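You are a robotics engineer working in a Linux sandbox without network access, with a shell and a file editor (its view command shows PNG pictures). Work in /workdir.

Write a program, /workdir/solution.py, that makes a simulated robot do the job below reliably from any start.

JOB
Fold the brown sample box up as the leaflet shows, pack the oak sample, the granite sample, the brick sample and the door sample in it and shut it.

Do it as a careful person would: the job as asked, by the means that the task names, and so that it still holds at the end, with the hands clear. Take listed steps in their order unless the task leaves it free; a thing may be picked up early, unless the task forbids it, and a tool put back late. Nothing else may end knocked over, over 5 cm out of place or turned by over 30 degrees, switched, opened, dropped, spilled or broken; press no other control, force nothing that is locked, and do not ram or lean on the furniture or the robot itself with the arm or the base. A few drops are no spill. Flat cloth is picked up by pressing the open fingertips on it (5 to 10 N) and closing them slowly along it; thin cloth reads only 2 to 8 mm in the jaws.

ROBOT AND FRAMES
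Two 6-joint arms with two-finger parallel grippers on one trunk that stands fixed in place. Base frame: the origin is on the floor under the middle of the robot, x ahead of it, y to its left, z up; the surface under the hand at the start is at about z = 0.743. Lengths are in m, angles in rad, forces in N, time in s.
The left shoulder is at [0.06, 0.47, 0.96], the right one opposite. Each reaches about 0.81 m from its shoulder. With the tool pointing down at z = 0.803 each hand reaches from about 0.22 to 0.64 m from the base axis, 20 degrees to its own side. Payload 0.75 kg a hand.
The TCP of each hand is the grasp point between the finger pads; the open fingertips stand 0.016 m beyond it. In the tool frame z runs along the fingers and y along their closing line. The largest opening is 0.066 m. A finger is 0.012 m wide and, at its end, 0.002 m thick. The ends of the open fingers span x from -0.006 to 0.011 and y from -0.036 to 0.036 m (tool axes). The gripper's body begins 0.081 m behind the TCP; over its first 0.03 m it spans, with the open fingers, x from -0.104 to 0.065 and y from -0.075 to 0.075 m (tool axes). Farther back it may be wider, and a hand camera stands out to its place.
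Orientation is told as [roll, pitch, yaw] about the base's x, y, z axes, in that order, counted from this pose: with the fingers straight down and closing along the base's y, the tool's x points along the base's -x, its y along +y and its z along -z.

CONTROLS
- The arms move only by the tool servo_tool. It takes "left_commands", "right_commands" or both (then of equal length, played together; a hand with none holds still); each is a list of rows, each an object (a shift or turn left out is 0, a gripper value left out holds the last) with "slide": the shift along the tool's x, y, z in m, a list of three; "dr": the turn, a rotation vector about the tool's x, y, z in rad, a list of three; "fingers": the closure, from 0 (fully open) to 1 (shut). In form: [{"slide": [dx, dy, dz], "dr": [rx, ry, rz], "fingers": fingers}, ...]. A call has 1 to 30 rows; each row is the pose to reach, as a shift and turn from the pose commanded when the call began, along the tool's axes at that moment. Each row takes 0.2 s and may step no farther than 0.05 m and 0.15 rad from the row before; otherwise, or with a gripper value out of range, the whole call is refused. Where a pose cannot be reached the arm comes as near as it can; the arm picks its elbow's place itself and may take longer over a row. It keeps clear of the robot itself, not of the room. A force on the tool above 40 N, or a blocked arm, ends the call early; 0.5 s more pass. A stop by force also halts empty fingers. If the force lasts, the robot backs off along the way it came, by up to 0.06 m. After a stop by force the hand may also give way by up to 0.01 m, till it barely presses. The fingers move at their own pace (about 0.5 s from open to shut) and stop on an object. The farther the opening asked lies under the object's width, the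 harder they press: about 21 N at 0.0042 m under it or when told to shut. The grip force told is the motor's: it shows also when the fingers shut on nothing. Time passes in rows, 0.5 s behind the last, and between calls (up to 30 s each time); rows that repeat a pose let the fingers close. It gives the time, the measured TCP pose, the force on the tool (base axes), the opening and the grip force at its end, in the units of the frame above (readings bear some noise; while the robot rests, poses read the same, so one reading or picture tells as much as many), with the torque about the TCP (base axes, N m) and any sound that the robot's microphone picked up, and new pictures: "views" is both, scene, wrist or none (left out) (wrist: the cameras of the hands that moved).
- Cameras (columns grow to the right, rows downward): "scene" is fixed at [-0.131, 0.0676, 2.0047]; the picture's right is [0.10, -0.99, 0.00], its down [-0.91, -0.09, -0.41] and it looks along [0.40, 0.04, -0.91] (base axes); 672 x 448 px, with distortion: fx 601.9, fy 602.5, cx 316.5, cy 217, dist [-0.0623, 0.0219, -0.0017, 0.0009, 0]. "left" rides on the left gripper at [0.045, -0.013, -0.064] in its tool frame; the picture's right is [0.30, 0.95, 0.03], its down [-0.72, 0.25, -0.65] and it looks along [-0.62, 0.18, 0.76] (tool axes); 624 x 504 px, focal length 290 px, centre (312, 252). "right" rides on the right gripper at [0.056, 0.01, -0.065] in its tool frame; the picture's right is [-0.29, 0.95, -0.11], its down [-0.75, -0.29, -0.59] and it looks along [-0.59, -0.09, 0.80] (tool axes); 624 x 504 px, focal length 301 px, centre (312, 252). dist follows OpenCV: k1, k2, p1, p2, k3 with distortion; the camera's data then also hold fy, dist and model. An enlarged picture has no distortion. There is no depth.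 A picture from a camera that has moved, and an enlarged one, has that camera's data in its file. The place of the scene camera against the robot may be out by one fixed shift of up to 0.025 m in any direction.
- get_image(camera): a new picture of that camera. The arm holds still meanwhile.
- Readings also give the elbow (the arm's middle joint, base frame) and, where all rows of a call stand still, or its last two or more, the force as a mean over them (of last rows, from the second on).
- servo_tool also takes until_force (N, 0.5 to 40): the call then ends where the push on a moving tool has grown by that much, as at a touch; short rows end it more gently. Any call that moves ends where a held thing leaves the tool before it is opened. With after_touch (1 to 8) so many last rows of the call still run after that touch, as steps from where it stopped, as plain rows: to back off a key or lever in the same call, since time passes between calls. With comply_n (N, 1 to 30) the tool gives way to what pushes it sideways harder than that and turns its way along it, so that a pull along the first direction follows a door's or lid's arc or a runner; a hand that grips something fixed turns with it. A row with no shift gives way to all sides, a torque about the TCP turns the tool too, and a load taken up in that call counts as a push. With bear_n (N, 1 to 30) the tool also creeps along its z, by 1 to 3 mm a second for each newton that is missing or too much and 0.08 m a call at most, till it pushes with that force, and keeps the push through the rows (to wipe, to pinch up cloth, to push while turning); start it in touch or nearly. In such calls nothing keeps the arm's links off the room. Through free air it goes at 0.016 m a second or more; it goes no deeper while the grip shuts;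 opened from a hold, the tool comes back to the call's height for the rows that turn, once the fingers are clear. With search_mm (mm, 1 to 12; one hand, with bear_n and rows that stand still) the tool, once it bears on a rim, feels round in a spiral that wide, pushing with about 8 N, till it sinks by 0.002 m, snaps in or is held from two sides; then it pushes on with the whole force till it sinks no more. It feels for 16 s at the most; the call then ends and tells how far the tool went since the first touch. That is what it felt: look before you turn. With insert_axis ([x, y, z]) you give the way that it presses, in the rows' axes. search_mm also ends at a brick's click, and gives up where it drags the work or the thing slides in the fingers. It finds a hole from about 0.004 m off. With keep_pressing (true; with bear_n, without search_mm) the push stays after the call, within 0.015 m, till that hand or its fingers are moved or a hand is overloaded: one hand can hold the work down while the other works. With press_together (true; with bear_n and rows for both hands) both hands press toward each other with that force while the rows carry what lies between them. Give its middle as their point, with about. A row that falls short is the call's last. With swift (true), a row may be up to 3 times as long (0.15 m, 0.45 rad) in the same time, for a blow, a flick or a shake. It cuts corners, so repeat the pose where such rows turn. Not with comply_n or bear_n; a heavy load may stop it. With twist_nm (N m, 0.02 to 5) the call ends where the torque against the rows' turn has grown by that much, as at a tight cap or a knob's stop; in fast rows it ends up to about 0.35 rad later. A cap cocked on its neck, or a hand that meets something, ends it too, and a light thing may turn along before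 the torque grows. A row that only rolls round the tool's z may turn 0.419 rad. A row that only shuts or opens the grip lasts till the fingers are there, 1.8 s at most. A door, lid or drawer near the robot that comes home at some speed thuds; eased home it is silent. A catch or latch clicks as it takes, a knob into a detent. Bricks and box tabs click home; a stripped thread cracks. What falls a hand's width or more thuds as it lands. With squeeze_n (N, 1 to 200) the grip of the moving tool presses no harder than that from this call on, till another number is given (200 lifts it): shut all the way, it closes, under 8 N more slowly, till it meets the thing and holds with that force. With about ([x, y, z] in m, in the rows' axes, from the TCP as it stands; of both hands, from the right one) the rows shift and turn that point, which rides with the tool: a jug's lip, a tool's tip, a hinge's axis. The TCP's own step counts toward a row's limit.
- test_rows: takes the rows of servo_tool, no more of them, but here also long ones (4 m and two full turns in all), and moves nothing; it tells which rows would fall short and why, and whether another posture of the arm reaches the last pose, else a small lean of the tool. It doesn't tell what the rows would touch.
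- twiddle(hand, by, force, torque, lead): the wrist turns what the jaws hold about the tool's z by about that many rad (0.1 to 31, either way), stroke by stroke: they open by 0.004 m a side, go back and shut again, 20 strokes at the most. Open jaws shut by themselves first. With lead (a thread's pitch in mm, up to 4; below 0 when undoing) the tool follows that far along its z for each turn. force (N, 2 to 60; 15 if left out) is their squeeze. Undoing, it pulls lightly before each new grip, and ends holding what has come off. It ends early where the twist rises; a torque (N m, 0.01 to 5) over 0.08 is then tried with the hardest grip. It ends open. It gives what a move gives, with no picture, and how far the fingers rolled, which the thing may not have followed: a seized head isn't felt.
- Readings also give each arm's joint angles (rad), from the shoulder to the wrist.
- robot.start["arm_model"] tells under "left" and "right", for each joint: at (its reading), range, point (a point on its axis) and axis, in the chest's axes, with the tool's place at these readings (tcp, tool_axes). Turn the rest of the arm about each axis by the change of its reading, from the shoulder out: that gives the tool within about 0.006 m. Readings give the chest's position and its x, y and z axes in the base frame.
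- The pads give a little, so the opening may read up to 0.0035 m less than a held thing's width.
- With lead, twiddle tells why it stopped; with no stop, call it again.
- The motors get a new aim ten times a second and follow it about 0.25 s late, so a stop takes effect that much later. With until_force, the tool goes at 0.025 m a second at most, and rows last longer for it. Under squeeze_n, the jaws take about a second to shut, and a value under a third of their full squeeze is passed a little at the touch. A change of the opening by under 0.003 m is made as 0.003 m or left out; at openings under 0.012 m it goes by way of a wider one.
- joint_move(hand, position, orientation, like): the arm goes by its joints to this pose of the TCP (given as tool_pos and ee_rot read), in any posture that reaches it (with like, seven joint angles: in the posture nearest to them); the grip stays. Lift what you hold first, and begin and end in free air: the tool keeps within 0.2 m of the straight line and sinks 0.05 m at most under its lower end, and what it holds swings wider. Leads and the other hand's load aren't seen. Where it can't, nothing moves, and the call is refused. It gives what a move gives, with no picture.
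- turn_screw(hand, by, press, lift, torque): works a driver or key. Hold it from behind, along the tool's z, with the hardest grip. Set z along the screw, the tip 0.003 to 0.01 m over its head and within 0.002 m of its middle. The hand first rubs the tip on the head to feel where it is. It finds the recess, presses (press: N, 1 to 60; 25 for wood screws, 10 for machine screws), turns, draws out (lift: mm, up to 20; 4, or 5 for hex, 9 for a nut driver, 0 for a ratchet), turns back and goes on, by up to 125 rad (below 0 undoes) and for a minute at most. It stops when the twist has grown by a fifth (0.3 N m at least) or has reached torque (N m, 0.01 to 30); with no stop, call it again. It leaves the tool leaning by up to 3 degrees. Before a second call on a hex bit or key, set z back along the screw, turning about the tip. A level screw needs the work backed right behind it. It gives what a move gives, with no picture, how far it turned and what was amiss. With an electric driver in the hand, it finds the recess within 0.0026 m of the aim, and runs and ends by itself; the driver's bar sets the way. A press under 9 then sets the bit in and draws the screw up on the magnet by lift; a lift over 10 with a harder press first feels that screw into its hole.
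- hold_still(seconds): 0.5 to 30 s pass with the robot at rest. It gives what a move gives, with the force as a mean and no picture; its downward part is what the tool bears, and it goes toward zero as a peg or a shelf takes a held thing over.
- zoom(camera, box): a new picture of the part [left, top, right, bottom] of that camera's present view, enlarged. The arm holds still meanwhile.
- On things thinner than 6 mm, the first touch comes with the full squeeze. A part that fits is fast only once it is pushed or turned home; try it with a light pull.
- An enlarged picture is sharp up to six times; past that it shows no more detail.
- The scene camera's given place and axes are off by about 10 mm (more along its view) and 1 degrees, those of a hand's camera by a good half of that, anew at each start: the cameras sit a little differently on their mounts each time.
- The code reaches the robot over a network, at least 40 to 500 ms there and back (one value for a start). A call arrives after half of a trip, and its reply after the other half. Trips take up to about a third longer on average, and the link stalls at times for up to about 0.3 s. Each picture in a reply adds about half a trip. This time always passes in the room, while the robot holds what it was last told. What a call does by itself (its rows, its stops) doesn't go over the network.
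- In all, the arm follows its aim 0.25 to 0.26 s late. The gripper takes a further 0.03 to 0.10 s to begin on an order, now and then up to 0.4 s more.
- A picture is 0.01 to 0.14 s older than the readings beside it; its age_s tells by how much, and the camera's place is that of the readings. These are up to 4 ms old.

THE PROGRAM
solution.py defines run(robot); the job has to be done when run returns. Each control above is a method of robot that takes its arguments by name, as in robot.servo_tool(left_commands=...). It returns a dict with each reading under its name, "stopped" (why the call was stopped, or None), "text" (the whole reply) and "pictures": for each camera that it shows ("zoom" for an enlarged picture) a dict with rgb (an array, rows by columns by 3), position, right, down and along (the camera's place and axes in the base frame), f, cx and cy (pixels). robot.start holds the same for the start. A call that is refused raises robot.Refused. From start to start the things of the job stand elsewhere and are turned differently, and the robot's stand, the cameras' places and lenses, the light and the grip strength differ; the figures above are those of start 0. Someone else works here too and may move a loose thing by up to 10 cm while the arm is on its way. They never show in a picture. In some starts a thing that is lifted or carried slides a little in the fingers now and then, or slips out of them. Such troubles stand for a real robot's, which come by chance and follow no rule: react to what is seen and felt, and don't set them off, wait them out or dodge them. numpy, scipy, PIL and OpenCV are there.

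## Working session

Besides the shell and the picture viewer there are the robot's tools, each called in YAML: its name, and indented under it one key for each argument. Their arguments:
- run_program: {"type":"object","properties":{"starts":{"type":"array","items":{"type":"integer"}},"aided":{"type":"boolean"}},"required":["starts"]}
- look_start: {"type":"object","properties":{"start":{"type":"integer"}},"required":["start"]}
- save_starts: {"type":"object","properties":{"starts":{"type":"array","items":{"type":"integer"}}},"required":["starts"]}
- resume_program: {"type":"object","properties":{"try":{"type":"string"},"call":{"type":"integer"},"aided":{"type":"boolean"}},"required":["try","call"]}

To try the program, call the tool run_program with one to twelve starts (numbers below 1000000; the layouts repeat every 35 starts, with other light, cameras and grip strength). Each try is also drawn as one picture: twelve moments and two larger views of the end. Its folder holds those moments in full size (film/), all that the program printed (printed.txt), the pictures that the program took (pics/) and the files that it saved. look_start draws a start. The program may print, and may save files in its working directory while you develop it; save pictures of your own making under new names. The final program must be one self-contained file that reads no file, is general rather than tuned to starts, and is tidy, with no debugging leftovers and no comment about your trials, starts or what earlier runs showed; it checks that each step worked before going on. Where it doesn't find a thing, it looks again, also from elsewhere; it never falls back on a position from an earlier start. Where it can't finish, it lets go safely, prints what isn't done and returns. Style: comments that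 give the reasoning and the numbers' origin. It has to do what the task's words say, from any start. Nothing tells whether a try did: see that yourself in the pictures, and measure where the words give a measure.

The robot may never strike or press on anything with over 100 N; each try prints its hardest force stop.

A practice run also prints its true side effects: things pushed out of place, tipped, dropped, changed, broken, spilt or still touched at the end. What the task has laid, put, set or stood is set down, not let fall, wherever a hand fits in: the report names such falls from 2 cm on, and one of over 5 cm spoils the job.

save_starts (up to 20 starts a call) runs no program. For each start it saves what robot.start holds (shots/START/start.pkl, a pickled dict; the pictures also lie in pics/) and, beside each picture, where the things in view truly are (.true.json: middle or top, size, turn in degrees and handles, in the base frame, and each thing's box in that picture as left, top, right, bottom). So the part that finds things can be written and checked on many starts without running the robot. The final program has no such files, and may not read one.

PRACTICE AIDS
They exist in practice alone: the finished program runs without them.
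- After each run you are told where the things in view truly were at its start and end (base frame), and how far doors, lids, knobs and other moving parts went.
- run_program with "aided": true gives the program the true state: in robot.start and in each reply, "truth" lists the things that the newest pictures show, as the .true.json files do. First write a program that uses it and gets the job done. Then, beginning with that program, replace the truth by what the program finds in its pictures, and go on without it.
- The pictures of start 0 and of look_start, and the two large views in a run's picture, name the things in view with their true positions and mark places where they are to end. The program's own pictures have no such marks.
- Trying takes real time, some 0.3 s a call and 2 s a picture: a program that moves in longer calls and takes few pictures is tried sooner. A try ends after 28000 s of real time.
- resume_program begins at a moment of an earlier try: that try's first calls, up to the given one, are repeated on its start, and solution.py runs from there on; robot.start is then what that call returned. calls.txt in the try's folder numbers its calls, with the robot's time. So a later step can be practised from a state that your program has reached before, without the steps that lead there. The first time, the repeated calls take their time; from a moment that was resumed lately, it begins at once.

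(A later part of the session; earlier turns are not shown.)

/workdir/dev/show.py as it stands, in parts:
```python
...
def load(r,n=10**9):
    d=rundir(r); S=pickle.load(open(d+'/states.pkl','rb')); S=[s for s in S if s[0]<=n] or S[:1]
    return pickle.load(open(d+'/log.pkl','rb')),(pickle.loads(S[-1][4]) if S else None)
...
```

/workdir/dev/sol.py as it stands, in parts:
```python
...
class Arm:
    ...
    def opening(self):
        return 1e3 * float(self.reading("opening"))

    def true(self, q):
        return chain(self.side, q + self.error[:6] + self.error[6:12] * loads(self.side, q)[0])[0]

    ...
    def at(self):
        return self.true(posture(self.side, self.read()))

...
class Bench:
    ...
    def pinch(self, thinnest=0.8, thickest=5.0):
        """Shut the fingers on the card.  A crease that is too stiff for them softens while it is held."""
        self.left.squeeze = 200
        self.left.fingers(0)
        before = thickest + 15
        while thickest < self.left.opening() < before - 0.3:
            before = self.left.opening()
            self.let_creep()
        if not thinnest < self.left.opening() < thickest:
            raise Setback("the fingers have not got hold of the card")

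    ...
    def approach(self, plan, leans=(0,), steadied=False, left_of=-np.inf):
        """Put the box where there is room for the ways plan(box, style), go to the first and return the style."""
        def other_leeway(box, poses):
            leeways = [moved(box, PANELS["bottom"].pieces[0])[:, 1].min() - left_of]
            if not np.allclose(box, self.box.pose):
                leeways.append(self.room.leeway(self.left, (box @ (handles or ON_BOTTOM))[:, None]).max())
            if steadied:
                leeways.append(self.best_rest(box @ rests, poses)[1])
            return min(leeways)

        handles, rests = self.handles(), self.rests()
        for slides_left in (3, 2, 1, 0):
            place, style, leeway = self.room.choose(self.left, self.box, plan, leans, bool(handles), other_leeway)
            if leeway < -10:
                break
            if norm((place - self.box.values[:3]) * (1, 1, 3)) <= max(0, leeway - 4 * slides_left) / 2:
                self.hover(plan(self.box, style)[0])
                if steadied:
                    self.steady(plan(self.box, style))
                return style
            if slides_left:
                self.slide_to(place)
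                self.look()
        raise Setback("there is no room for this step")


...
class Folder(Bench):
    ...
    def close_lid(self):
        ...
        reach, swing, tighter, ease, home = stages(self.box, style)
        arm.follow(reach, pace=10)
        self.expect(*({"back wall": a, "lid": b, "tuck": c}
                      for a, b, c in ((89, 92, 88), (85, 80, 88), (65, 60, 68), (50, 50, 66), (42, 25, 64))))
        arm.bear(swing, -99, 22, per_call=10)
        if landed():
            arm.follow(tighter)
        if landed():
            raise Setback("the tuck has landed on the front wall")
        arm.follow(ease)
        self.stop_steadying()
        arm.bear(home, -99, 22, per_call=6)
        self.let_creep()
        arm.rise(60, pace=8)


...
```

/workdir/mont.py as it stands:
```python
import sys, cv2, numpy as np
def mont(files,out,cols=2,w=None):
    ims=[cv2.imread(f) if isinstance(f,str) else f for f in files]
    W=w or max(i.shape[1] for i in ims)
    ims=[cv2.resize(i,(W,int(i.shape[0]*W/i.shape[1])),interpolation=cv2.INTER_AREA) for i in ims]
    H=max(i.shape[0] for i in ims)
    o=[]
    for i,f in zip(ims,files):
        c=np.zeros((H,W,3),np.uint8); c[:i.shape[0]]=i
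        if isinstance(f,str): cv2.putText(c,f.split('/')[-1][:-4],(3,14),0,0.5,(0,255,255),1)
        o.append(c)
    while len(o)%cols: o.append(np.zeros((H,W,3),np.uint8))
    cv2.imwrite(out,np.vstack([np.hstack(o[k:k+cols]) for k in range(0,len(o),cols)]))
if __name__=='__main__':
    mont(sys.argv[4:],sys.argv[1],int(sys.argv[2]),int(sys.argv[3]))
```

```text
truly, at the start (base frame, m): brown sample box middle [0.447, 0.251, 0.747], turned -31.0 degrees; oak sample middle [0.422, -0.026, 0.756], turned 108.0 degrees; brown sample box inside top [0.448, 0.253, 0.749], turned -31.0 degrees; granite sample middle [0.342, -0.046, 0.756], turned -63.0 degrees; brick sample middle [0.534, -0.006, 0.755], turned 133.0 degrees; door sample middle [0.494, -0.169, 0.755], turned -30.0 degrees; brown sample box left front ear middle [0.285, 0.223, 0.747], turned to -0.0 degrees (shut 90.0, open 0.0); brown sample box front wall middle [0.391, 0.157, 0.747], turned to -0.0 degrees (shut 90.0, open 0.0); brown sample box left side middle [0.341, 0.315, 0.747], turned to 0.0 degrees (shut 90.0, open 0.0); brown sample box wall top middle [0.375, 0.131, 0.747], turned to -0.0 degrees (shut 90.0, open 0.0); brown sample box inner wall middle [0.359, 0.105, 0.747], turned to -0.0 degrees (shut 90.0, open 0.0); brown sample box left back ear middle [0.396, 0.407, 0.747], turned to 0.0 degrees (shut 90.0, open 0.0); brown sample box back wall middle [0.503, 0.345, 0.747], turned to -0.0 degrees (shut 90.0, open 0.0); brown sample box right front ear middle [0.498, 0.095, 0.747], turned to -0.0 degrees (shut 90.0, open 0.0); brown sample box right side middle [0.554, 0.187, 0.747], turned to 0.0 degrees (shut 90.0, open 0.0); brown sample box right back ear middle [0.609, 0.28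, 0.747], turned to 0.0 degrees (shut 90.0, open 0.0)
truly, at the end (base frame, m): brown sample box middle [0.45, 0.258, 0.747], turned -18.0 degrees; oak sample middle [0.429, 0.306, 0.759], turned 161.0 degrees; brown sample box inside top [0.451, 0.26, 0.749], turned -18.0 degrees; granite sample middle [0.496, 0.274, 0.759], turned -18.0 degrees; brick sample middle [0.475, 0.221, 0.758], turned -18.0 degrees; door sample middle [0.405, 0.245, 0.758], turned 161.0 degrees; brown sample box right lid wing middle [0.594, 0.415, 0.814], turned to 101.5 degrees (shut 90.0, open 0.0); brown sample box lid middle [0.513, 0.45, 0.795], turned to 22.3 degrees (shut 90.0, open 0.0); brown sample box lid flap middle [0.532, 0.509, 0.857], turned to 67.6 degrees (shut 90.0, open 0.0); brown sample box right back ear middle [0.539, 0.312, 0.775], turned to 88.7 degrees (shut 90.0, open 0.0); brown sample box back wall middle [0.484, 0.362, 0.751], turned to 8.7 degrees (shut 90.0, open 0.0); brown sample box left lid wing middle [0.427, 0.469, 0.814], turned to 103.1 degrees (shut 90.0, open 0.0); brown sample box left back ear middle [0.41, 0.354, 0.775], turned to 88.1 degrees (shut 90.0, open 0.0); brown sample box right side middle [0.542, 0.228, 0.775], turned to 88.9 degrees (shut 90.0, open 0.0); brown sample box left side middle [0.358, 0.288, 0.775], turned to 89.2 degrees (shut 90.0, open 0.0); brown sample box wall top middle [0.426, 0.183, 0.803], turned to 83.7 degrees (shut 90.0, open 0.0)
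truly, parts that move: brown sample box left front ear turns from 90 (shut) to 0 (open) degrees: -0 at the start, -21.6 to 140.6 on the way, 89.6 at the end; brown sample box front wall turns from 90 (shut) to 0 (open) degrees: -0 at the start, -0 to 91.3 on the way, 89.5 at the end; brown sample box left side turns from 90 (shut) to 0 (open) degrees: 0 at the start, 0 to 145.6 on the way, 89.2 at the end; brown sample box wall top turns from 90 (shut) to 0 (open) degrees: -0 at the start, -0 to 97.5 on the way, 83.7 at the end; brown sample box inner wall turns from 90 (shut) to 0 (open) degrees: -0 at the start, -0 to 107.8 on the way, 95.5 at the end; brown sample box left back ear turns from 90 (shut) to 0 (open) degrees: 0 at the start, -21.9 to 148 on the way, 88.1 at the end; brown sample box back wall turns from 90 (shut) to 0 (open) degrees: -0 at the start, -1.9 to 90.5 on the way, 8.7 at the end; brown sample box right front ear turns from 90 (shut) to 0 (open) degrees: -0 at the start, -21.5 to 139.4 on the way, 89.6 at the end

start 50: the program ran to its end; ended at 2822 s after 1115 calls; force stops 1, the hardest at 40 N; side effects: none; picture: runs/078_start50/film.png
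truly, at the start (base frame, m): brown sample box middle [0.459, 0.227, 0.736], turned 1.0 degrees; oak sample middle [0.474, -0.18, 0.747], turned -110.0 degrees; brown sample box inside top [0.459, 0.229, 0.738], turned 1.0 degrees; granite sample middle [0.56, -0.145, 0.744], turned 91.0 degrees; brick sample middle [0.231, -0.124, 0.745], turned 97.0 degrees; door sample middle [0.397, -0.081, 0.743], turned -98.0 degrees; brown sample box left front ear middle [0.338, 0.117, 0.736], turned to -0.0 degrees (shut 90.0, open 0.0); brown sample box wall top middle [0.462, 0.087, 0.736], turned to -0.0 degrees (shut 90.0, open 0.0); brown sample box front wall middle [0.462, 0.118, 0.736], turned to -0.0 degrees (shut 90.0, open 0.0); brown sample box left side middle [0.335, 0.224, 0.736], turned to 0.0 degrees (shut 90.0, open 0.0); brown sample box inner wall middle [0.463, 0.057, 0.736], turned to -0.0 degrees (shut 90.0, open 0.0); brown sample box left back ear middle [0.333, 0.332, 0.736], turned to 0.0 degrees (shut 90.0, open 0.0); brown sample box right front ear middle [0.586, 0.122, 0.736], turned to -0.0 degrees (shut 90.0, open 0.0); brown sample box back wall middle [0.457, 0.336, 0.736], turned to -0.0 degrees (shut 90.0, open 0.0); brown sample box right side middle [0.583, 0.23, 0.736], turned to 0.0 degrees (shut 90.0, open 0.0); air scrubber switch middle [0.38, -0.373, 0.607], turned to -0.0 degrees (shut 0.0, open 50.0)
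truly, at the end (base frame, m): brown sample box back wall middle [0.411, 0.341, 0.764], turned to 87.8 degrees (shut 90.0, open 0.0); brown sample box lid middle [0.42, 0.266, 0.789], turned to 94.2 degrees (shut 90.0, open 0.0); brown sample box wall top middle [0.43, 0.181, 0.792], turned to 84.8 degrees (shut 90.0, open 0.0); brown sample box right lid wing middle [0.508, 0.274, 0.768], turned to 98.9 degrees (shut 90.0, open 0.0); brown sample box right side middle [0.516, 0.271, 0.764], turned to 89.7 degrees (shut 90.0, open 0.0); brown sample box inner wall middle [0.429, 0.185, 0.765], turned to 94.4 degrees (shut 90.0, open 0.0); air scrubber switch middle [0.38, -0.373, 0.607], turned to -0.0 degrees (shut 0.0, open 50.0)
truly, parts that move: brown sample box left front ear turns from 90 (shut) to 0 (open) degrees: -0 at the start, -21.4 to 141.1 on the way, 89.6 at the end; brown sample box wall top turns from 90 (shut) to 0 (open) degrees: -0 at the start, -0 to 98 on the way, 84.8 at the end; brown sample box front wall turns from 90 (shut) to 0 (open) degrees: -0 at the start, -0.9 to 90.8 on the way, 89.5 at the end; brown sample box left side turns from 90 (shut) to 0 (open) degrees: 0 at the start, 0 to 145.5 on the way, 89.8 at the end; brown sample box inner wall turns from 90 (shut) to 0 (open) degrees: -0 at the start, -0 to 108.1 on the way, 94.4 at the end; brown sample box left back ear turns from 90 (shut) to 0 (open) degrees: 0 at the start, -21.6 to 147.4 on the way, 89.5 at the end; brown sample box right front ear turns from 90 (shut) to 0 (open) degrees: -0 at the start, -21.9 to 139 on the way, 89.6 at the end; brown sample box back wall turns from 90 (shut) to 0 (open) degrees: -0 at the start, -1.9 to 90.5 on the way, 87.8 at the end

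start 51: the program ran to its end; ended at 2460 s after 958 calls; force stops 0; side effects: none; picture: runs/078_start51/film.png
truly, at the start (base frame, m): brown sample box middle [0.362, 0.254, 0.739], turned 22.0 degrees; oak sample middle [0.519, -0.092, 0.748], turned -82.0 degrees; brown sample box inside top [0.361, 0.256, 0.74], turned 22.0 degrees; granite sample middle [0.418, -0.041, 0.747], turned 19.0 degrees; brick sample middle [0.307, 0.014, 0.747], turned 131.0 degrees; door sample middle [0.426, -0.123, 0.747], turned -36.0 degrees; brown sample box left front ear middle [0.288, 0.108, 0.739], turned to -0.0 degrees (shut 90.0, open 0.0); brown sample box inner wall middle [0.427, 0.097, 0.739], turned to -0.0 degrees (shut 90.0, open 0.0); brown sample box wall top middle [0.415, 0.125, 0.739], turned to -0.0 degrees (shut 90.0, open 0.0); brown sample box front wall middle [0.404, 0.153, 0.739], turned to -0.0 degrees (shut 90.0, open 0.0); brown sample box left side middle [0.247, 0.207, 0.739], turned to 0.0 degrees (shut 90.0, open 0.0); brown sample box back wall middle [0.32, 0.355, 0.739], turned to -0.0 degrees (shut 90.0, open 0.0); brown sample box right side middle [0.477, 0.301, 0.739], turned to 0.0 degrees (shut 90.0, open 0.0); brown sample box left back ear middle [0.206, 0.307, 0.739], turned to 0.0 degrees (shut 90.0, open 0.0); brown sample box right front ear middle [0.518, 0.202, 0.739], turned to -0.0 degrees (shut 90.0, open 0.0); brown sample box right back ear middle [0.436, 0.401, 0.739], turned to 0.0 degrees (shut 90.0, open 0.0)
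truly, at the end (base frame, m): brown sample box back wall middle [0.366, 0.359, 0.766], turned to 88.0 degrees (shut 90.0, open 0.0); brown sample box lid middle [0.397, 0.29, 0.79], turned to 94.4 degrees (shut 90.0, open 0.0); brown sample box left lid wing middle [0.316, 0.251, 0.769], turned to 95.0 degrees (shut 90.0, open 0.0); brown sample box left side middle [0.311, 0.244, 0.766], turned to 89.7 degrees (shut 90.0, open 0.0); brown sample box right lid wing middle [0.48, 0.325, 0.769], turned to 94.8 degrees (shut 90.0, open 0.0); brown sample box right side middle [0.488, 0.324, 0.766], turned to 89.7 degrees (shut 90.0, open 0.0); brown sample box wall top middle [0.432, 0.212, 0.794], turned to 83.3 degrees (shut 90.0, open 0.0); brown sample box inner wall middle [0.43, 0.216, 0.767], turned to 95.9 degrees (shut 90.0, open 0.0); brown sample box front wall middle [0.433, 0.209, 0.766], turned to 89.5 degrees (shut 90.0, open 0.0); leaflet middle [0.641, 0.427, 0.87], turned -75.0 degrees; air scrubber switch middle [0.527, -0.339, 0.609], turned to -0.0 degrees (shut 0.0, open 50.0)
truly, parts that move: brown sample box left front ear turns from 90 (shut) to 0 (open) degrees: -0 at the start, -21 to 141 on the way, 89.6 at the end; brown sample box inner wall turns from 90 (shut) to 0 (open) degrees: -0 at the start, -0 to 108.5 on the way, 95.9 at the end; brown sample box wall top turns from 90 (shut) to 0 (open) degrees: -0 at the start, -0 to 97.5 on the way, 83.3 at the end; brown sample box front wall turns from 90 (shut) to 0 (open) degrees: -0 at the start, -0 to 91.1 on the way, 89.5 at the end; brown sample box left side turns from 90 (shut) to 0 (open) degrees: 0 at the start, 0 to 145.3 on the way, 89.7 at the end; brown sample box back wall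 turns from 90 (shut) to 0 (open) degrees: -0 at the start, -2 to 90.8 on the way, 88 at the end; brown sample box right side turns from 90 (shut) to 0 (open) degrees: 0 at the start, 0 to 145.8 on the way, 89.7 at the end; brown sample box left back ear turns from 90 (shut) to 0 (open) degrees: 0 at the start, -21.3 to 149.6 on the way, 89.9 at the end
```

```bash
cd /workdir; ./sb 078 | sed 's/the tuck has landed on the front wall/TUCK/g; s/the fingers have not got hold of/NOHOLD/g; s/there is no room for this step/NOROOM/g' | cut -c1-380
```

```text
== start35: 231 pry_up force 43 N;595 bear force 47 N;864 take NOHOLD a sample;1043 DONE 382 259 15.1 (d5,-5,-1 t0);
== start36: 122 pry_up NOROOM;1104 DONE 459 240 -16.5 (d-2,-6,-1 t0);
== start37: 929 DONE 364 240 14.6 (d-1,0,1 t0);
== start38: 750 take NOHOLD a sample;871 DONE 367 239 15.4 (d0,-1,-2 t0);
== start39: 753 slide_to NOHOLD the card;769 slide_to NOHOLD the card;785 slide_to NOHOLD the card;801 slide_to NOHOLD the card;817 slide_to NOHOLD the card;833 slide_to NOHOLD the card;833 FAILED  GiveUp(Setback('NOHOLD;
== start40: 170 bear force 40 N;385 tip_forward NOROOM;389 tip_forward NOROOM;394 tip_forward NOROOM;398 tip_forward NOROOM;403 tip_forward NOROOM;407 tip_forward NOROOM;407 FAILED  GiveUp(Setback('NOROOM');
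== start41: 247 bend force 40 N;731 bear force 40 N;748 bear force 43 N;995 DONE 382 258 14.6 (d3,-4,-0 t0);
== start42: 416 roll_front force 40 N;911 shut the lid does not stay shut;964 shut the lid does not stay shut;1009 shut the lid does not stay shut;1061 shut the lid does not stay shut;1113 shut the lid does not stay shut;1172 shut the lid does not stay shut;1172 FAILED  GiveUp(Setback('the lid does not stay shut'));
== start43: 945 DONE 397 277 15.4 (d-1,2,0 t0);
== start49: 796 take NOHOLD a sample;944 shut the lid does not stay shut;996 shut the lid does not stay shut;1048 shut the lid does not stay shut;1100 shut the lid does not stay shut;1152 shut the lid does not stay shut;1204 shut the lid does not stay shut;1204 FAILED  GiveUp(Setback('the lid does not stay shut'));
== start50: 67 survey force 40 N;1115 DONE 432 259 6.6 (d12,-0,-0 t0);
== start51: 958 DONE 398 282 24.1 (d-2,-2,0 t0);
```

```bash
cd /workdir && for s in 42 49; do echo == $s; sed -n '/  shut/,$p' runs/078_start$s/log.txt | cut -c1-150 | grep -v "let_go\|  shut\|close_lid\|SETB" | head -14; done; cat > dev/t.py <<'E'
"""t.py RUN a b [side]: hand trace in the box's frame"""
from show import *
r,a,b=sys.argv[1],int(sys.argv[2]),int(sys.argv[3]); side=(sys.argv[4:]+['left'])[0]
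L,J=load(r,a); B=inv(J.box.pose); arm=getattr(J,side)
for e in L:
    if a<=e['n']<=b and 'left_opening' in e and e['st'][side][4]:
        arm.reply=e; aim=(B@arm.true(e['st'][side][1]))[:3,3]
        print(e['n'],'aim %d,%d,%d d %.0f,%.0f,%.0f F %.0f,%.0f,%.0f'%(*aim,*((B@arm.at())[:3,3]-aim),*(B[:3,:3]@e[side+'_ft_force'])),'o%.0f g%.0f'%(arm.opening(),e[side+'_grasp_force']))
E
./py dev/t.py 078_start42 884 905;  ./py dev/t.py 078_start49 918 938
```

```text
== 42
860 2213s    choose [395. 280.  16.] 0 1 lee 20
860 2213s    slide_to [395. 280.  16.]
873 2257s    look 395 279 14.4 (d-3,-0,0 t0) bw=34/29 n385 0.88 F5
873 2257s    choose [395. 279.  14.] 0 1 lee 20
875 2276s    in_place 0.57
911 2375s   look 396 280 14.3 (d-3,0,0 t0) bw=29/28 l=10/-2 lf=58/69 n402 0.91 F9
918 2397s  look 396 280 14.2 (d-3,0,0 t0) lf=58/67 n370 0.88 F4
918 2397s    choose [396. 280.  14.] 0 1 lee 20
920 2412s    in_place 0.46
926 2427s    look 397 280 14.2 (d-2,0,0 t0) n389 0.88 F5
964 2531s   look 398 284 14.1 (d-3,-0,0 t0) bw=25/25 lf=48/68 llw=84/98 n385 0.92 F9
971 2553s  look 398 284 14.1 (d-3,-0,0 t0) n369 0.93 F6
971 2553s    choose [398. 284.  14.] 0 1 lee 19
973 2569s    in_place 0.68
== 49
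893 2149s    choose [440. 260. -16.] 0 1 lee 11
893 2149s    slide_to [440. 260. -16.]
906 2183s    look 440 256 -16.8 (d-9,-2,0 t0) bw=33/31 n594 0.91 F4
906 2183s    choose [440. 256. -17.] 0 1 lee 11
908 2197s    in_place 0.50
944 2286s   look 440 257 -17.1 (d-9,-1,-0 t0) bw=34/15 l=34/23 lf=59/103 lbe=91/88 n438 0.92 F9
951 2311s  look 441 256 -17.1 (d-8,-2,-0 t0) bw=16/15 l=34/20 lf=59/67 n628 0.90 F10
951 2311s    choose [441. 256. -17.] 0 1 lee 11
953 2324s    in_place 0.33
959 2337s    look 441 256 -17.1 (d-8,-2,-0 t0) llw=110/103 n658 0.91 F7
996 2433s   look 441 256 -17.2 (d-8,-2,-0 t0) l=42/19 lf=71/66 n652 0.92 F8
1003 2456s  look 441 256 -17.2 (d-8,-2,-0 t0) n662 0.90 F12
1003 2456s    choose [441. 256. -17.] 0 1 lee 11
1005 2467s    in_place 0.30
886 aim 48,223,98 d 2,9,0 F 1,4,4 o66 g0
887 aim 48,139,165 d 2,4,2 F -3,4,2 o66 g0
888 aim 48,60,175 d 2,2,1 F -3,4,1 o66 g0
889 aim 48,-7,158 d 0,-0,-2 F -4,4,0 o66 g0
890 aim 48,-48,140 d 0,-0,-0 F 4,-6,-0 o66 g0
891 aim 48,-69,130 d 1,-0,-1 F 5,-5,-1 o66 g0
892 aim 48,-54,119 d -1,3,-3 F -2,2,0 o60 g0
893 aim 48,-47,109 d -0,0,0 F -4,5,1 o51 g0
894 aim 48,-42,102 d 0,1,1 F -4,6,-0 o39 g0
895 aim 48,-48,77 d 0,0,0 F -4,6,2 o39 g0
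896 aim 48,-48,74 d 1,1,-0 F -5,7,1 o39 g0
897 aim 48,-56,73 d 1,-1,-3 F 5,-6,-1 o45 g0
901 aim 48,-62,68 d 0,1,-5 F 5,-6,-1 o51 g0
902 aim 48,-67,60 d -1,2,-7 F -2,2,1 o57 g0
903 aim 48,-70,50 d -3,4,-11 F -2,3,1 o60 g0
905 aim 48,-70,110 d 0,-0,-0 F 0,-1,-3 o60 g0
919 aim 48,225,94 d 1,15,4 F 2,6,4 o66 g0
920 aim 47,139,165 d 1,16,9 F 3,4,5 o66 g0
921 aim 47,60,175 d 1,2,6 F -7,2,6 o66 g0
922 aim 48,-7,158 d 1,-1,-1 F -6,2,3 o66 g0
923 aim 48,-48,140 d 1,-1,1 F 7,-3,1 o66 g0
924 aim 48,-69,130 d 0,0,-2 F 6,-4,-1 o66 g0
925 aim 48,-54,119 d 1,1,-2 F -0,1,1 o60 g0
926 aim 48,-47,109 d 1,0,-0 F -5,2,1 o51 g0
927 aim 48,-42,102 d 1,-0,-1 F -5,3,0 o39 g0
928 aim 48,-48,77 d 1,-1,-1 F -6,4,0 o39 g0
929 aim 48,-48,74 d 1,0,-0 F -5,4,1 o39 g0
930 aim 48,-56,73 d -1,0,-4 F 7,-4,-2 o45 g0
934 aim 48,-62,68 d -2,0,-6 F 7,-3,-2 o51 g0
935 aim 48,-67,60 d -3,3,-10 F 1,0,2 o57 g0
936 aim 48,-70,50 d -5,5,-15 F -0,-0,2 o60 g0
938 aim 48,-70,110 d 0,-0,-1 F 0,0,-2 o60 g0
```

```bash
cd /workdir; ls; wc -l src/*; cat src/p9_job.py
```

```text
build.py
dev
ed.py
last.sh
lg
ll
mont.py
pics
py
runs
sb
shots
solution.py
src
start0
tmp
   121 src/p1_geometry.py
   233 src/p2_arm.py
   118 src/p3_things.py
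   199 src/p4_vision.py
   164 src/p5_finding.py
   138 src/p6_room.py
   278 src/p7_bench.py
   287 src/p8_folding.py
   422 src/p9_job.py
  1960 total
# ----------------------------------------------------------------------------------------------------- packing

SAMPLES = 4
# Holds on a sample, in its frame: across its width, upright or leaning along it to reach farther, and tilted by as
# much as its thickness allows.  The pads' middle lies 3 mm along the hand's x.
HOLDS = np.array([shift((4 * sin(lean), 0, 7 + abs(tilt) / 3)) @ turn(X, tilt)
                  @ hand_pose((0, 0, 0), (sin(lean), 0, -cos(lean)), flip * Y) @ shift(-3 * X)
                  for tilt, lean, flip in product((0, -10, 10), (0, -20, 20, -35, 35, -45, 45), (1, -1))])
UPRIGHT = HOLDS[:2]
Slot = namedtuple("Slot", "length x row")
TRAY_MOUTH = grid((-89, 89), (-69, 72), [55])
# The middle of where the left hand folds best, and of where both hands reach.
WORKPLACE, HANDOVER = np.array([400, 200]), np.array([380, 0, TABLE_ABOUT])


def slant(poses):
    return np.degrees(np.arccos(-poses[..., 2, 2]))


def with_run_up(poses):
    """Each pose, after the one from which the hand sees what it is about to take."""
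    return np.stack([raised(poses, 15) @ shift(-60 * Z), poses], -3)


def widened(corners, by):
    return (corners[:, None] + grid((-by, by), (-by, by), [0])).reshape(-1, 3)


def slots_for(lengths):
    """Places in the tray for two rows of two samples, 7 mm end to end.  The longest shares a row with the
    shortest, which keeps all from the side walls, where the lid's wings come down."""
    a, b, c, d = sorted(lengths)
    return [Slot(a, d / 2 + 3.5, 1), Slot(d, -a / 2 - 3.5, 1), Slot(b, c / 2 + 3.5, -1), Slot(c, -b / 2 - 3.5, -1)]


def in_slot(slot, width):
    """A sample's pose in the box's frame.  The rows lie 14 mm apart, for a finger."""
    return shift((slot.x, 1.5 + (width / 2 + 7) * slot.row, CARD))


class Packer(Bench):
    """Finding the samples, bringing them within the left hand's reach and laying them in the tray."""

    def __init__(self, robot):
        super().__init__(robot)
        self.packed, self.slots = [], []  # The packed samples' corners in the box's frame, and the free slots.
        self.carried = None  # The arm that holds a sample, and the pose in which it took it.
        self.underway = None  # A sample that was last on its way to the tray.

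    def in_tray(self, sample):
        return sample.z > self.box.z

    def for_samples(self, arm, view):
        for thing in (self.box, self.room.leaflet):
            for solid in thing.solids():
                view.hide(moved(thing.pose, widened(solid, 4)))
        view.seek_samples(arm.table_colour, self.box.z)
        return view

    def look_in_tray(self):
        """The sample that was on its way to the tray, if it is seen in there.  In a bare tray, shadows and walls
        make up for at most 0.7 of a rim."""
        views = self.look()
        for view in views:
            view.clear *= view.covered_by(moved(self.box.pose, TRAY_MOUTH))
            for corners in self.packed:
                view.hide(moved(self.box.pose, widened(corners[1::2], 2)))
        sample, share = find_in_tray(views, self.box, self.underway)
        return sample if share > 0.75 else None

    def find_samples(self):
        """Look over the table, from more and more places, till all samples that are not yet packed are found."""
        views, strays, sizes = [], [], [Sample.USUAL]
        if self.underway:  # It may have slipped into the tray, or have tumbled off a wall onto its edge.
            strays += filter(None, [self.look_in_tray()])
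            sizes.append(self.underway.values[[3, 5, 4]])
        for arm, standpoints in (
                (self.right, [((420, -160), 20), ((460, 0), 110), ((340, -40), -30)]),
                (self.right, [((580, -150), 60), ((280, -240), 80), ((450, -300), -20)]),
                (self.left, [((330, 130), -30), ((520, 150), -90), ((400, 350), 30)])):
            self.park(self.left if arm is self.right else self.right)
            for at, roll in standpoints:
                offset = 340 * Z - 70 * np.r_[unit(at - SHOULDER[arm.side][:2]), 0]
                views.append(self.for_samples(arm, self.view_from(arm, np.r_[at, self.box.z], offset, roll)))
            self.room.samples = strays + samples_in(views, self.box.z, range(180, 760, 8), range(-380, 420, 8), sizes)
            if len(self.room.samples) >= SAMPLES - len(self.packed):
                break
        self.park(arm)
        del self.room.samples[SAMPLES - len(self.packed):]
        for sample in self.room.samples:
            self.room.bears(sample.corners())

    def from_box(self, points):
        """How far points are from the tray and from what lies behind it, each taken as a solid block."""
        corners, points = (moved(inv(self.box.pose), p) for p in (self.box.corners(), points))
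        return np.minimum(*(np.maximum(block.min(0) - points, points - block.max(0)).max(-1)
                            for block in (corners[corners[:, 1] < 100], corners[corners[:, 1] > 100])))

    def free_round(self, points):
        """How far points on the table are from the box, from all else and from the table's known edge."""
        return np.minimum.reduce([self.from_box(points), self.room.gap(points), self.room.footing(points) + 10])

    def room_for(self, arm, grasps):
        """The leeway of a hand that comes to each of these poses."""
        poses = with_run_up(grasps)
        return np.minimum(self.room.leeway(arm, poses), self.from_box(moved(poses, HAND_OUTLINE[2:])).min((-1, -2)) - 8)

    def bring_tray(self):
        """Slide the tray to where the left hand reaches its free slots, clear of the loose samples."""
        def over_slots(box, style):
            grasps = [box.pose @ in_slot(slot, 50) @ UPRIGHT[int(style.flip < 0)] for slot in self.slots]
            return [Way(raised(T, height), WIDEST) for T in grasps for height in (100, 0)]

        self.focus = 20 * Z
        self.approach(over_slots, left_of=max([110] + [sample.values[1] + 90 for sample in self.room.samples]))

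    def reach_for(self, arm, sample, hold):
        """Go close to a hold on a sample, measure the sample from there and return it as it lies now."""
        self.park(self.left if arm is self.right else self.right)
        self.travel(arm, with_run_up(sample.pose @ hold)[0], WIDEST)
        if self.in_tray(sample):
            return sample
        view = self.for_samples(arm, self.picture(arm))
        fit = refine([view], search([view], sample, 15, 12, 3, 3), (5, 5, 5, 1.5, 1.5, 1), (0.3, 0.001), (16, 8, 5))
        if is_sample(fit):
            return fit.thing
        # At the picture's or the table's edge too little of the outline shows, but the top still has to be there.
        top = grid(np.linspace(-0.4, 0.4, 5), np.linspace(-0.4, 0.4, 5), [1]) * sample.values[3:]
        shown = view.value(view.evidence, moved(sample.pose, top))
        if shown.sum() < 0.5 * np.count_nonzero(shown):
            raise Setback("a sample is no longer where it was")
        return sample

    def take(self, arm, sample, hold):
        sample = self.reach_for(arm, sample, hold)
        grasp, width = sample.pose @ hold, sample.values[4]
        if self.in_tray(sample):
            arm.fingers(width + 10)
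        arm.move(grasp @ shift(-30 * Z), pace=12)
        arm.settle(2)
        arm.move(grasp, pace=7)
        arm.squeeze = 200
        arm.fingers(0)
        if abs(arm.opening() + 1.5 - width) > 7:
            raise Setback("the fingers have not got hold of a sample")
        self.carried = (arm, grasp)

    def carry(self, arm, T):
        """Carry the held sample just over the other samples, the walls or the lid, and lower it till it bears."""
        way = np.linspace(arm.aim()[:3, 3], T[:3, 3], 12)[:, None] * (1, 1, 0) + grid((-45, 45), (-45, 45), [self.box.z])
        lift = next((lift for lift in (38, 68) if self.from_box(way + lift * Z).min() > 3), 190)
        arm.travel(raised(T, min(lift, 65)), self.box.z + 7 + lift, holding=True)
        arm.settle(holding=True)
        arm.move(raised(T, 12), pace=10, holding=True)
        arm.follow([Way(T, None, 3)] * 2, pace=4, holding=True)

    def release(self, arm):
        self.carried = None
        arm.let_go(min(arm.opening() + 10, WIDEST), 60)

    def lay_elsewhere(self, sample, suits):
        """Lay a sample where suits(poses) gives a leeway, with either hand.  Return it, or None for lack of room."""
        places = grid(range(250, 601, 20), range(-160, 301, 20), range(0, 360, 30))
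        poses = lying(places, sample.z)
        room = np.minimum(suits(poses), self.free_round(poses[:, :3, 3]) - 50)
        places, poses, room, options = places[room > 0], poses[room > 0], room[room > 0], []
        for arm, hold in product((self.right, self.left), HOLDS):
            here = self.room_for(arm, sample.pose @ hold)
            if here > -3 and len(places):
                there = np.minimum(room, self.room_for(arm, poses @ hold))
                turning = abs(posture(arm.side, poses @ hold) - posture(arm.side, sample.pose @ hold)).sum(1)
                worth = (min(2 * here, 20) - slant(hold) / 6 - 50 * abs(hold[2, 1])
                         + np.minimum(there, 20) - 1.3 * turning)
                options += zip(worth[there > 0], places[there > 0], repeat(arm), repeat(hold))
        if not options:
            return None
        _, place, arm, hold = max(options, key=lambda option: option[0])
        self.take(arm, sample, hold)
        self.carry(arm, lying(place, sample.z) @ hold)
        self.release(arm)
        return sample.changed(np.r_[place, sample.values[3:]])

    def draw(self, sample, toward):
        """Draw a sample that cannot be gripped up to 45 mm toward a point: with the fingertips hooked behind it
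        or, failing room for that, pressed on it, where they slip by about half the way."""
        options, at, penned = [], sample.pose[:3, 3], self.in_tray(sample)
        far = min(norm((toward - at)[:2]), 45)
        for arm, swing, lean, flip, aside, hooked in product((self.left, self.right), range(0, 360, 30), (0, 20, 35, 45),
                                                             (1, -1), range(-60, 61, 30), {not penned, False}):
            outward = np.r_[polar(1, heading(at - SHOULDER[arm.side]) + swing), 0]
            way = np.r_[polar(1, heading(toward - at) + aside), 0]
            behind = abs(way @ sample.pose[:3, :2]) @ sample.values[3:5] / 2 + 16 + lean / 4 if hooked else 0
            start = hand_pose(at - behind * way + (sample.values[5] - 11.5 * hooked) * Z,
                              outward * sin(lean) - Z * cos(lean), flip * np.cross(Z, outward))
            ends = np.array([raised(start, 22), start, shift((far + 15 * hooked) * way) @ start])
            leeway = min(self.room_for(arm, ends).min(), 15 if penned else self.free_round(at + far * way) - 40)
            worth = min(3 * leeway, 15) + 12 * hooked - abs(aside) / 10 - lean / 20
            options.append((worth, leeway, arm, inv(sample.pose) @ ends, 0 if hooked else 14))
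        _, leeway, arm, touches, press = max(options, key=lambda option: option[0])
        if leeway < -6:
            raise Setback("a sample lies out of reach")
        above, start, end = self.reach_for(arm, sample, touches[1]).pose @ touches
        arm.fingers(16)
        arm.follow([Way(above), Way(start)] + [Way(start, None, press)] * 2, pace=8)
        arm.move(end, press=press, pace=8)
        arm.rise(40, pace=8)

    def lay_in_tray(self, sample, hold):
        """Lay a sample in the slot for its length.  Return it as it is then seen to lie, or else as it was felt."""
        arm, slot = self.left, min(self.slots, key=lambda slot: abs(slot.length - sample.values[3]))
        self.take(arm, sample, hold)
        self.underway, place = sample, self.box.pose @ in_slot(slot, arm.opening() + 1.5)
        self.carry(arm, place @ UPRIGHT[self.room.leeway(arm, with_run_up(place @ UPRIGHT)).argmax()])
        if (arm.at() - arm.aim())[2, 3] > 8:
            raise Setback("a sample does not go down into the tray")
        self.release(arm)
        felt = Sample(np.r_[place[:2, 3], self.box.values[2], sample.values[3:]], place[2, 3])
        return self.look_in_tray() or felt

    def count_as_packed(self, sample):
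        """Count a sample as packed if it lies in a free slot, and move the slot beside it along."""
        for slot in self.slots:
            off = inv(self.box.pose @ in_slot(slot, sample.values[4])) @ sample.pose
            if norm(off[:2, 3]) < 11 and abs(off[0, 1]) < sin(12):
                self.slots = [other._replace(x=other.x + off[0, 3] * (other.row == slot.row))
                              for other in self.slots if other is not slot]
                self.packed.append(moved(inv(self.box.pose), sample.corners()))
                self.underway = None
                return True
        return False

    def hemmed_in(self, sample):
        """Whether the tray's walls or the packed samples leave no room for a finger beside a sample."""
        aside = sample.values[4] / 2 + 7
        tips = moved(inv(self.box.pose) @ sample.pose, grid((-7, 7), (-aside, aside), [7]))
        blocked = [((tips > corners.min(0)) & (tips < corners.max(0))).all(1) for corners in self.packed]
        return self.in_tray(sample) and (np.any(blocked) or np.any(abs(tips[:, :2]) > (84, 66)))

    def handle(self, sample):
        """Take a sample one stage on: into the tray if the left hand can take it upright, else to where it can.
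        Return the sample if it is still loose and its place is known."""
        def upright(poses):
            return self.room_for(self.left, poses[..., None, :, :] @ UPRIGHT)

        if self.count_as_packed(sample):
            return None
        if not self.in_tray(sample) and self.from_box(sample.pose[:3, 3]) < 40:
            self.room.samples.append(sample)
            self.bring_tray()
            return self.room.samples.clear()  # With the tray out of the way, the sample is to be measured anew.
        if sample.values[5] > sample.values[4]:  # Drawn across by its top, a sample on its edge tips back.
            return self.draw(sample, max(moved(sample.pose, [45 * Y, -45 * Y]), key=self.free_round))
        if upright(sample.pose).max() > -3 and not self.hemmed_in(sample):
            return self.lay_in_tray(sample, UPRIGHT[upright(sample.pose).argmax()])
        if self.in_tray(sample):
            return self.draw(sample, np.mean([self.box.pose @ in_slot(slot, 45) for slot in self.slots], 0)[:3, 3])
        return self.lay_elsewhere(sample, lambda poses: upright(poses).max(1) - 5) or self.draw(sample, HANDOVER)


class Job(Folder, Packer):
    """The steps of the job.  Each looks at what it has done, and may be begun anew after a setback."""

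    def clear_workplace(self):
        """Lay aside the samples that would be in the way of the folding, if there is room for them elsewhere."""
        def aside(poses):
            return norm(poses[..., :2, 3] - WORKPLACE, axis=-1) - 175

        self.find_samples()
        for sample in [sample for sample in self.room.samples if aside(sample.pose) < -55]:
            self.room.samples.remove(sample)
            self.room.samples.append(self.lay_elsewhere(sample, aside) or sample)
        self.park(self.right)

    def fold_flap(self, name, enough, aim, farthest):
        self.focus, top = PANELS[name].crease[:3, 3] * (0.75, 0.85, 1) - 28 * X, aim / KEEPS
        for _ in range(8):
            if self.box[name] >= enough:
                return
            if self.box[name] < 15:
                self.pry_up(name)
            else:
                self.bend(name, top)
                top = min(top + 4, farthest)
            self.look()
        raise Setback(f"the {name} does not stay folded")

    def fold_ear(self, name, enough, aim):
        self.focus, top = PANELS[name].crease[:3, 3] * (0.5, 0.9, 0) + 25 * Z, aim / KEEPS
        for _ in range(4):
            if self.box[name] >= enough:
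                return
            self.turn_ear(name, top)
            top += 5
            self.look()
        raise Setback(f"the {name} does not stay folded")

    def raise_front(self):
        self.focus = (0, -80, 30)
        if self.box["front wall"] < 30:
            self.tip_forward()
            self.look()
        if self.box["front wall"] < 30:
            raise Setback("the front wall has not come up")

    def lock_front(self):
        self.focus = (0, -80, 30)
        if not self.front_locked:
            self.roll_front()
            self.look()
        if not self.front_locked:
            raise Setback("the inner wall's tabs have not clicked home")

    def crease_back(self):
        self.focus = (0, 80, 40)
        if self.box["bottom"] < 20:
            self.swing_tray(94, 38)
            self.look()
        if self.box["bottom"] < 20:
            raise Setback("the back wall has not been creased")

    def set_tray_down(self):
        self.focus = (0, 80, 40)
        if self.box["bottom"] > 10:
            self.swing_tray(0)
            self.look()
        if self.box["back wall"] < 15:
            raise Setback("the tray does not stand on the table")

    def place_tray(self):
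        self.slots = slots_for(([sample.values[3] for sample in self.room.samples] + [Sample.USUAL[0]] * 4)[:4])
        self.bring_tray()

    def pack(self, count):
        """Go on till this many samples are in the tray, always with the one nearest to the left arm."""
        for _ in range(12):
            if len(self.packed) >= count:
                return
            if len(self.packed) + len(self.room.samples) < SAMPLES:
                self.find_samples()
            if not self.room.samples:
                raise Setback("a sample was not found")
            self.room.samples.sort(key=lambda sample: norm(sample.values[:2] - SHOULDER["left"][:2]))
            self.room.samples += filter(None, [self.handle(self.room.samples.pop(0))])
        raise Setback("a sample could not be brought to the tray")

    def shut(self):
        """The lid's last degrees show only from low behind, and the last three not at all: the walls hide them."""
        self.focus, self.more_offsets = 40 * Z, [(0, 190, 170)]
        if self.box["back wall"] + self.box["lid"] < 176:
            self.close_lid()
            self.look()
        if self.box["back wall"] + self.box["lid"] < 176:
            raise Setback("the lid does not stay shut")

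    def let_go(self):
        """Free both hands.  A sample that is still held is laid back where it was taken."""
        carried, self.carried = self.carried, None
        if carried and carried[0].opening() > 12:
            with suppress(Setback):
                self.carry(*carried)
        for arm in (self.right, self.left, self.right):  # Either hand may be in the other's way at first.
            if arm.aim()[2, 3] < TABLE_ABOUT + 200:
                with suppress(Setback):
                    arm.let_go(min(arm.opening() + 30, WIDEST), 45)

    def withdraw(self):
        self.park(self.right)
        self.park(self.left)

    def attempt(self, step):
        """Do a step.  After a setback, let go, look how things stand and begin it anew.  A fit to a picture that
        shows nothing of use ends in a ValueError, which counts as a setback too."""
        for tries in range(6):
            try:
                if tries:
                    self.let_go()
                if tries and step != self.survey:
                    self.park(self.right)
                    self.look()
                return step()
            except (Setback, ValueError, self.robot.Refused) as setback:
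                reason = setback
        raise GiveUp(reason)

    def steps(self):
        """The steps in the leaflet's order.  The angles are those at which a crease is folded enough for the next
        step, at which it is meant to rest and, for flaps, to which it can be bent at most."""
        sides = ("far", "near")
        yield "find the box", self.survey
        yield "find the samples", self.clear_workplace
        for name in (f"{side} side" for side in sides):
            yield f"fold the {name}", partial(self.fold_flap, name, 84.5, 88, 152)
        for name in (f"{side} front ear" for side in sides):
            yield f"fold the {name}", partial(self.fold_ear, name, 77, 85)
        yield "raise the front wall", self.raise_front
        yield "lock the inner wall", self.lock_front
        for name in (f"{side} back ear" for side in sides):
            yield f"fold the {name}", partial(self.fold_ear, name, 81, 89)
        yield "fold the back wall", self.crease_back
        for name in (f"{side} wing" for side in sides):
            yield f"fold the {name}", partial(self.fold_flap, name, 90, 95, 174)
        yield "fold the tuck", partial(self.fold_flap, "tuck", 58, 65, 115)
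        yield "set the tray down", self.set_tray_down
        yield "put the tray within reach", self.place_tray
        for count in range(1, SAMPLES + 1):
            yield f"pack sample {count} of {SAMPLES}", partial(self.pack, count)
        yield "shut the lid", self.shut
        yield "take the hands away", self.withdraw


def run(robot):
    job = Job(robot)
    to_do = dict(job.steps())
    try:
        for name, step in job.steps():
            job.attempt(step)
            del to_do[name]
        print("The box is folded, packed and shut.")
    except GiveUp as reason:
        with suppress(robot.Refused):
            job.let_go()
        print(f"Gave up, because {reason}.  Not done: {', '.join(to_do)}.")
```

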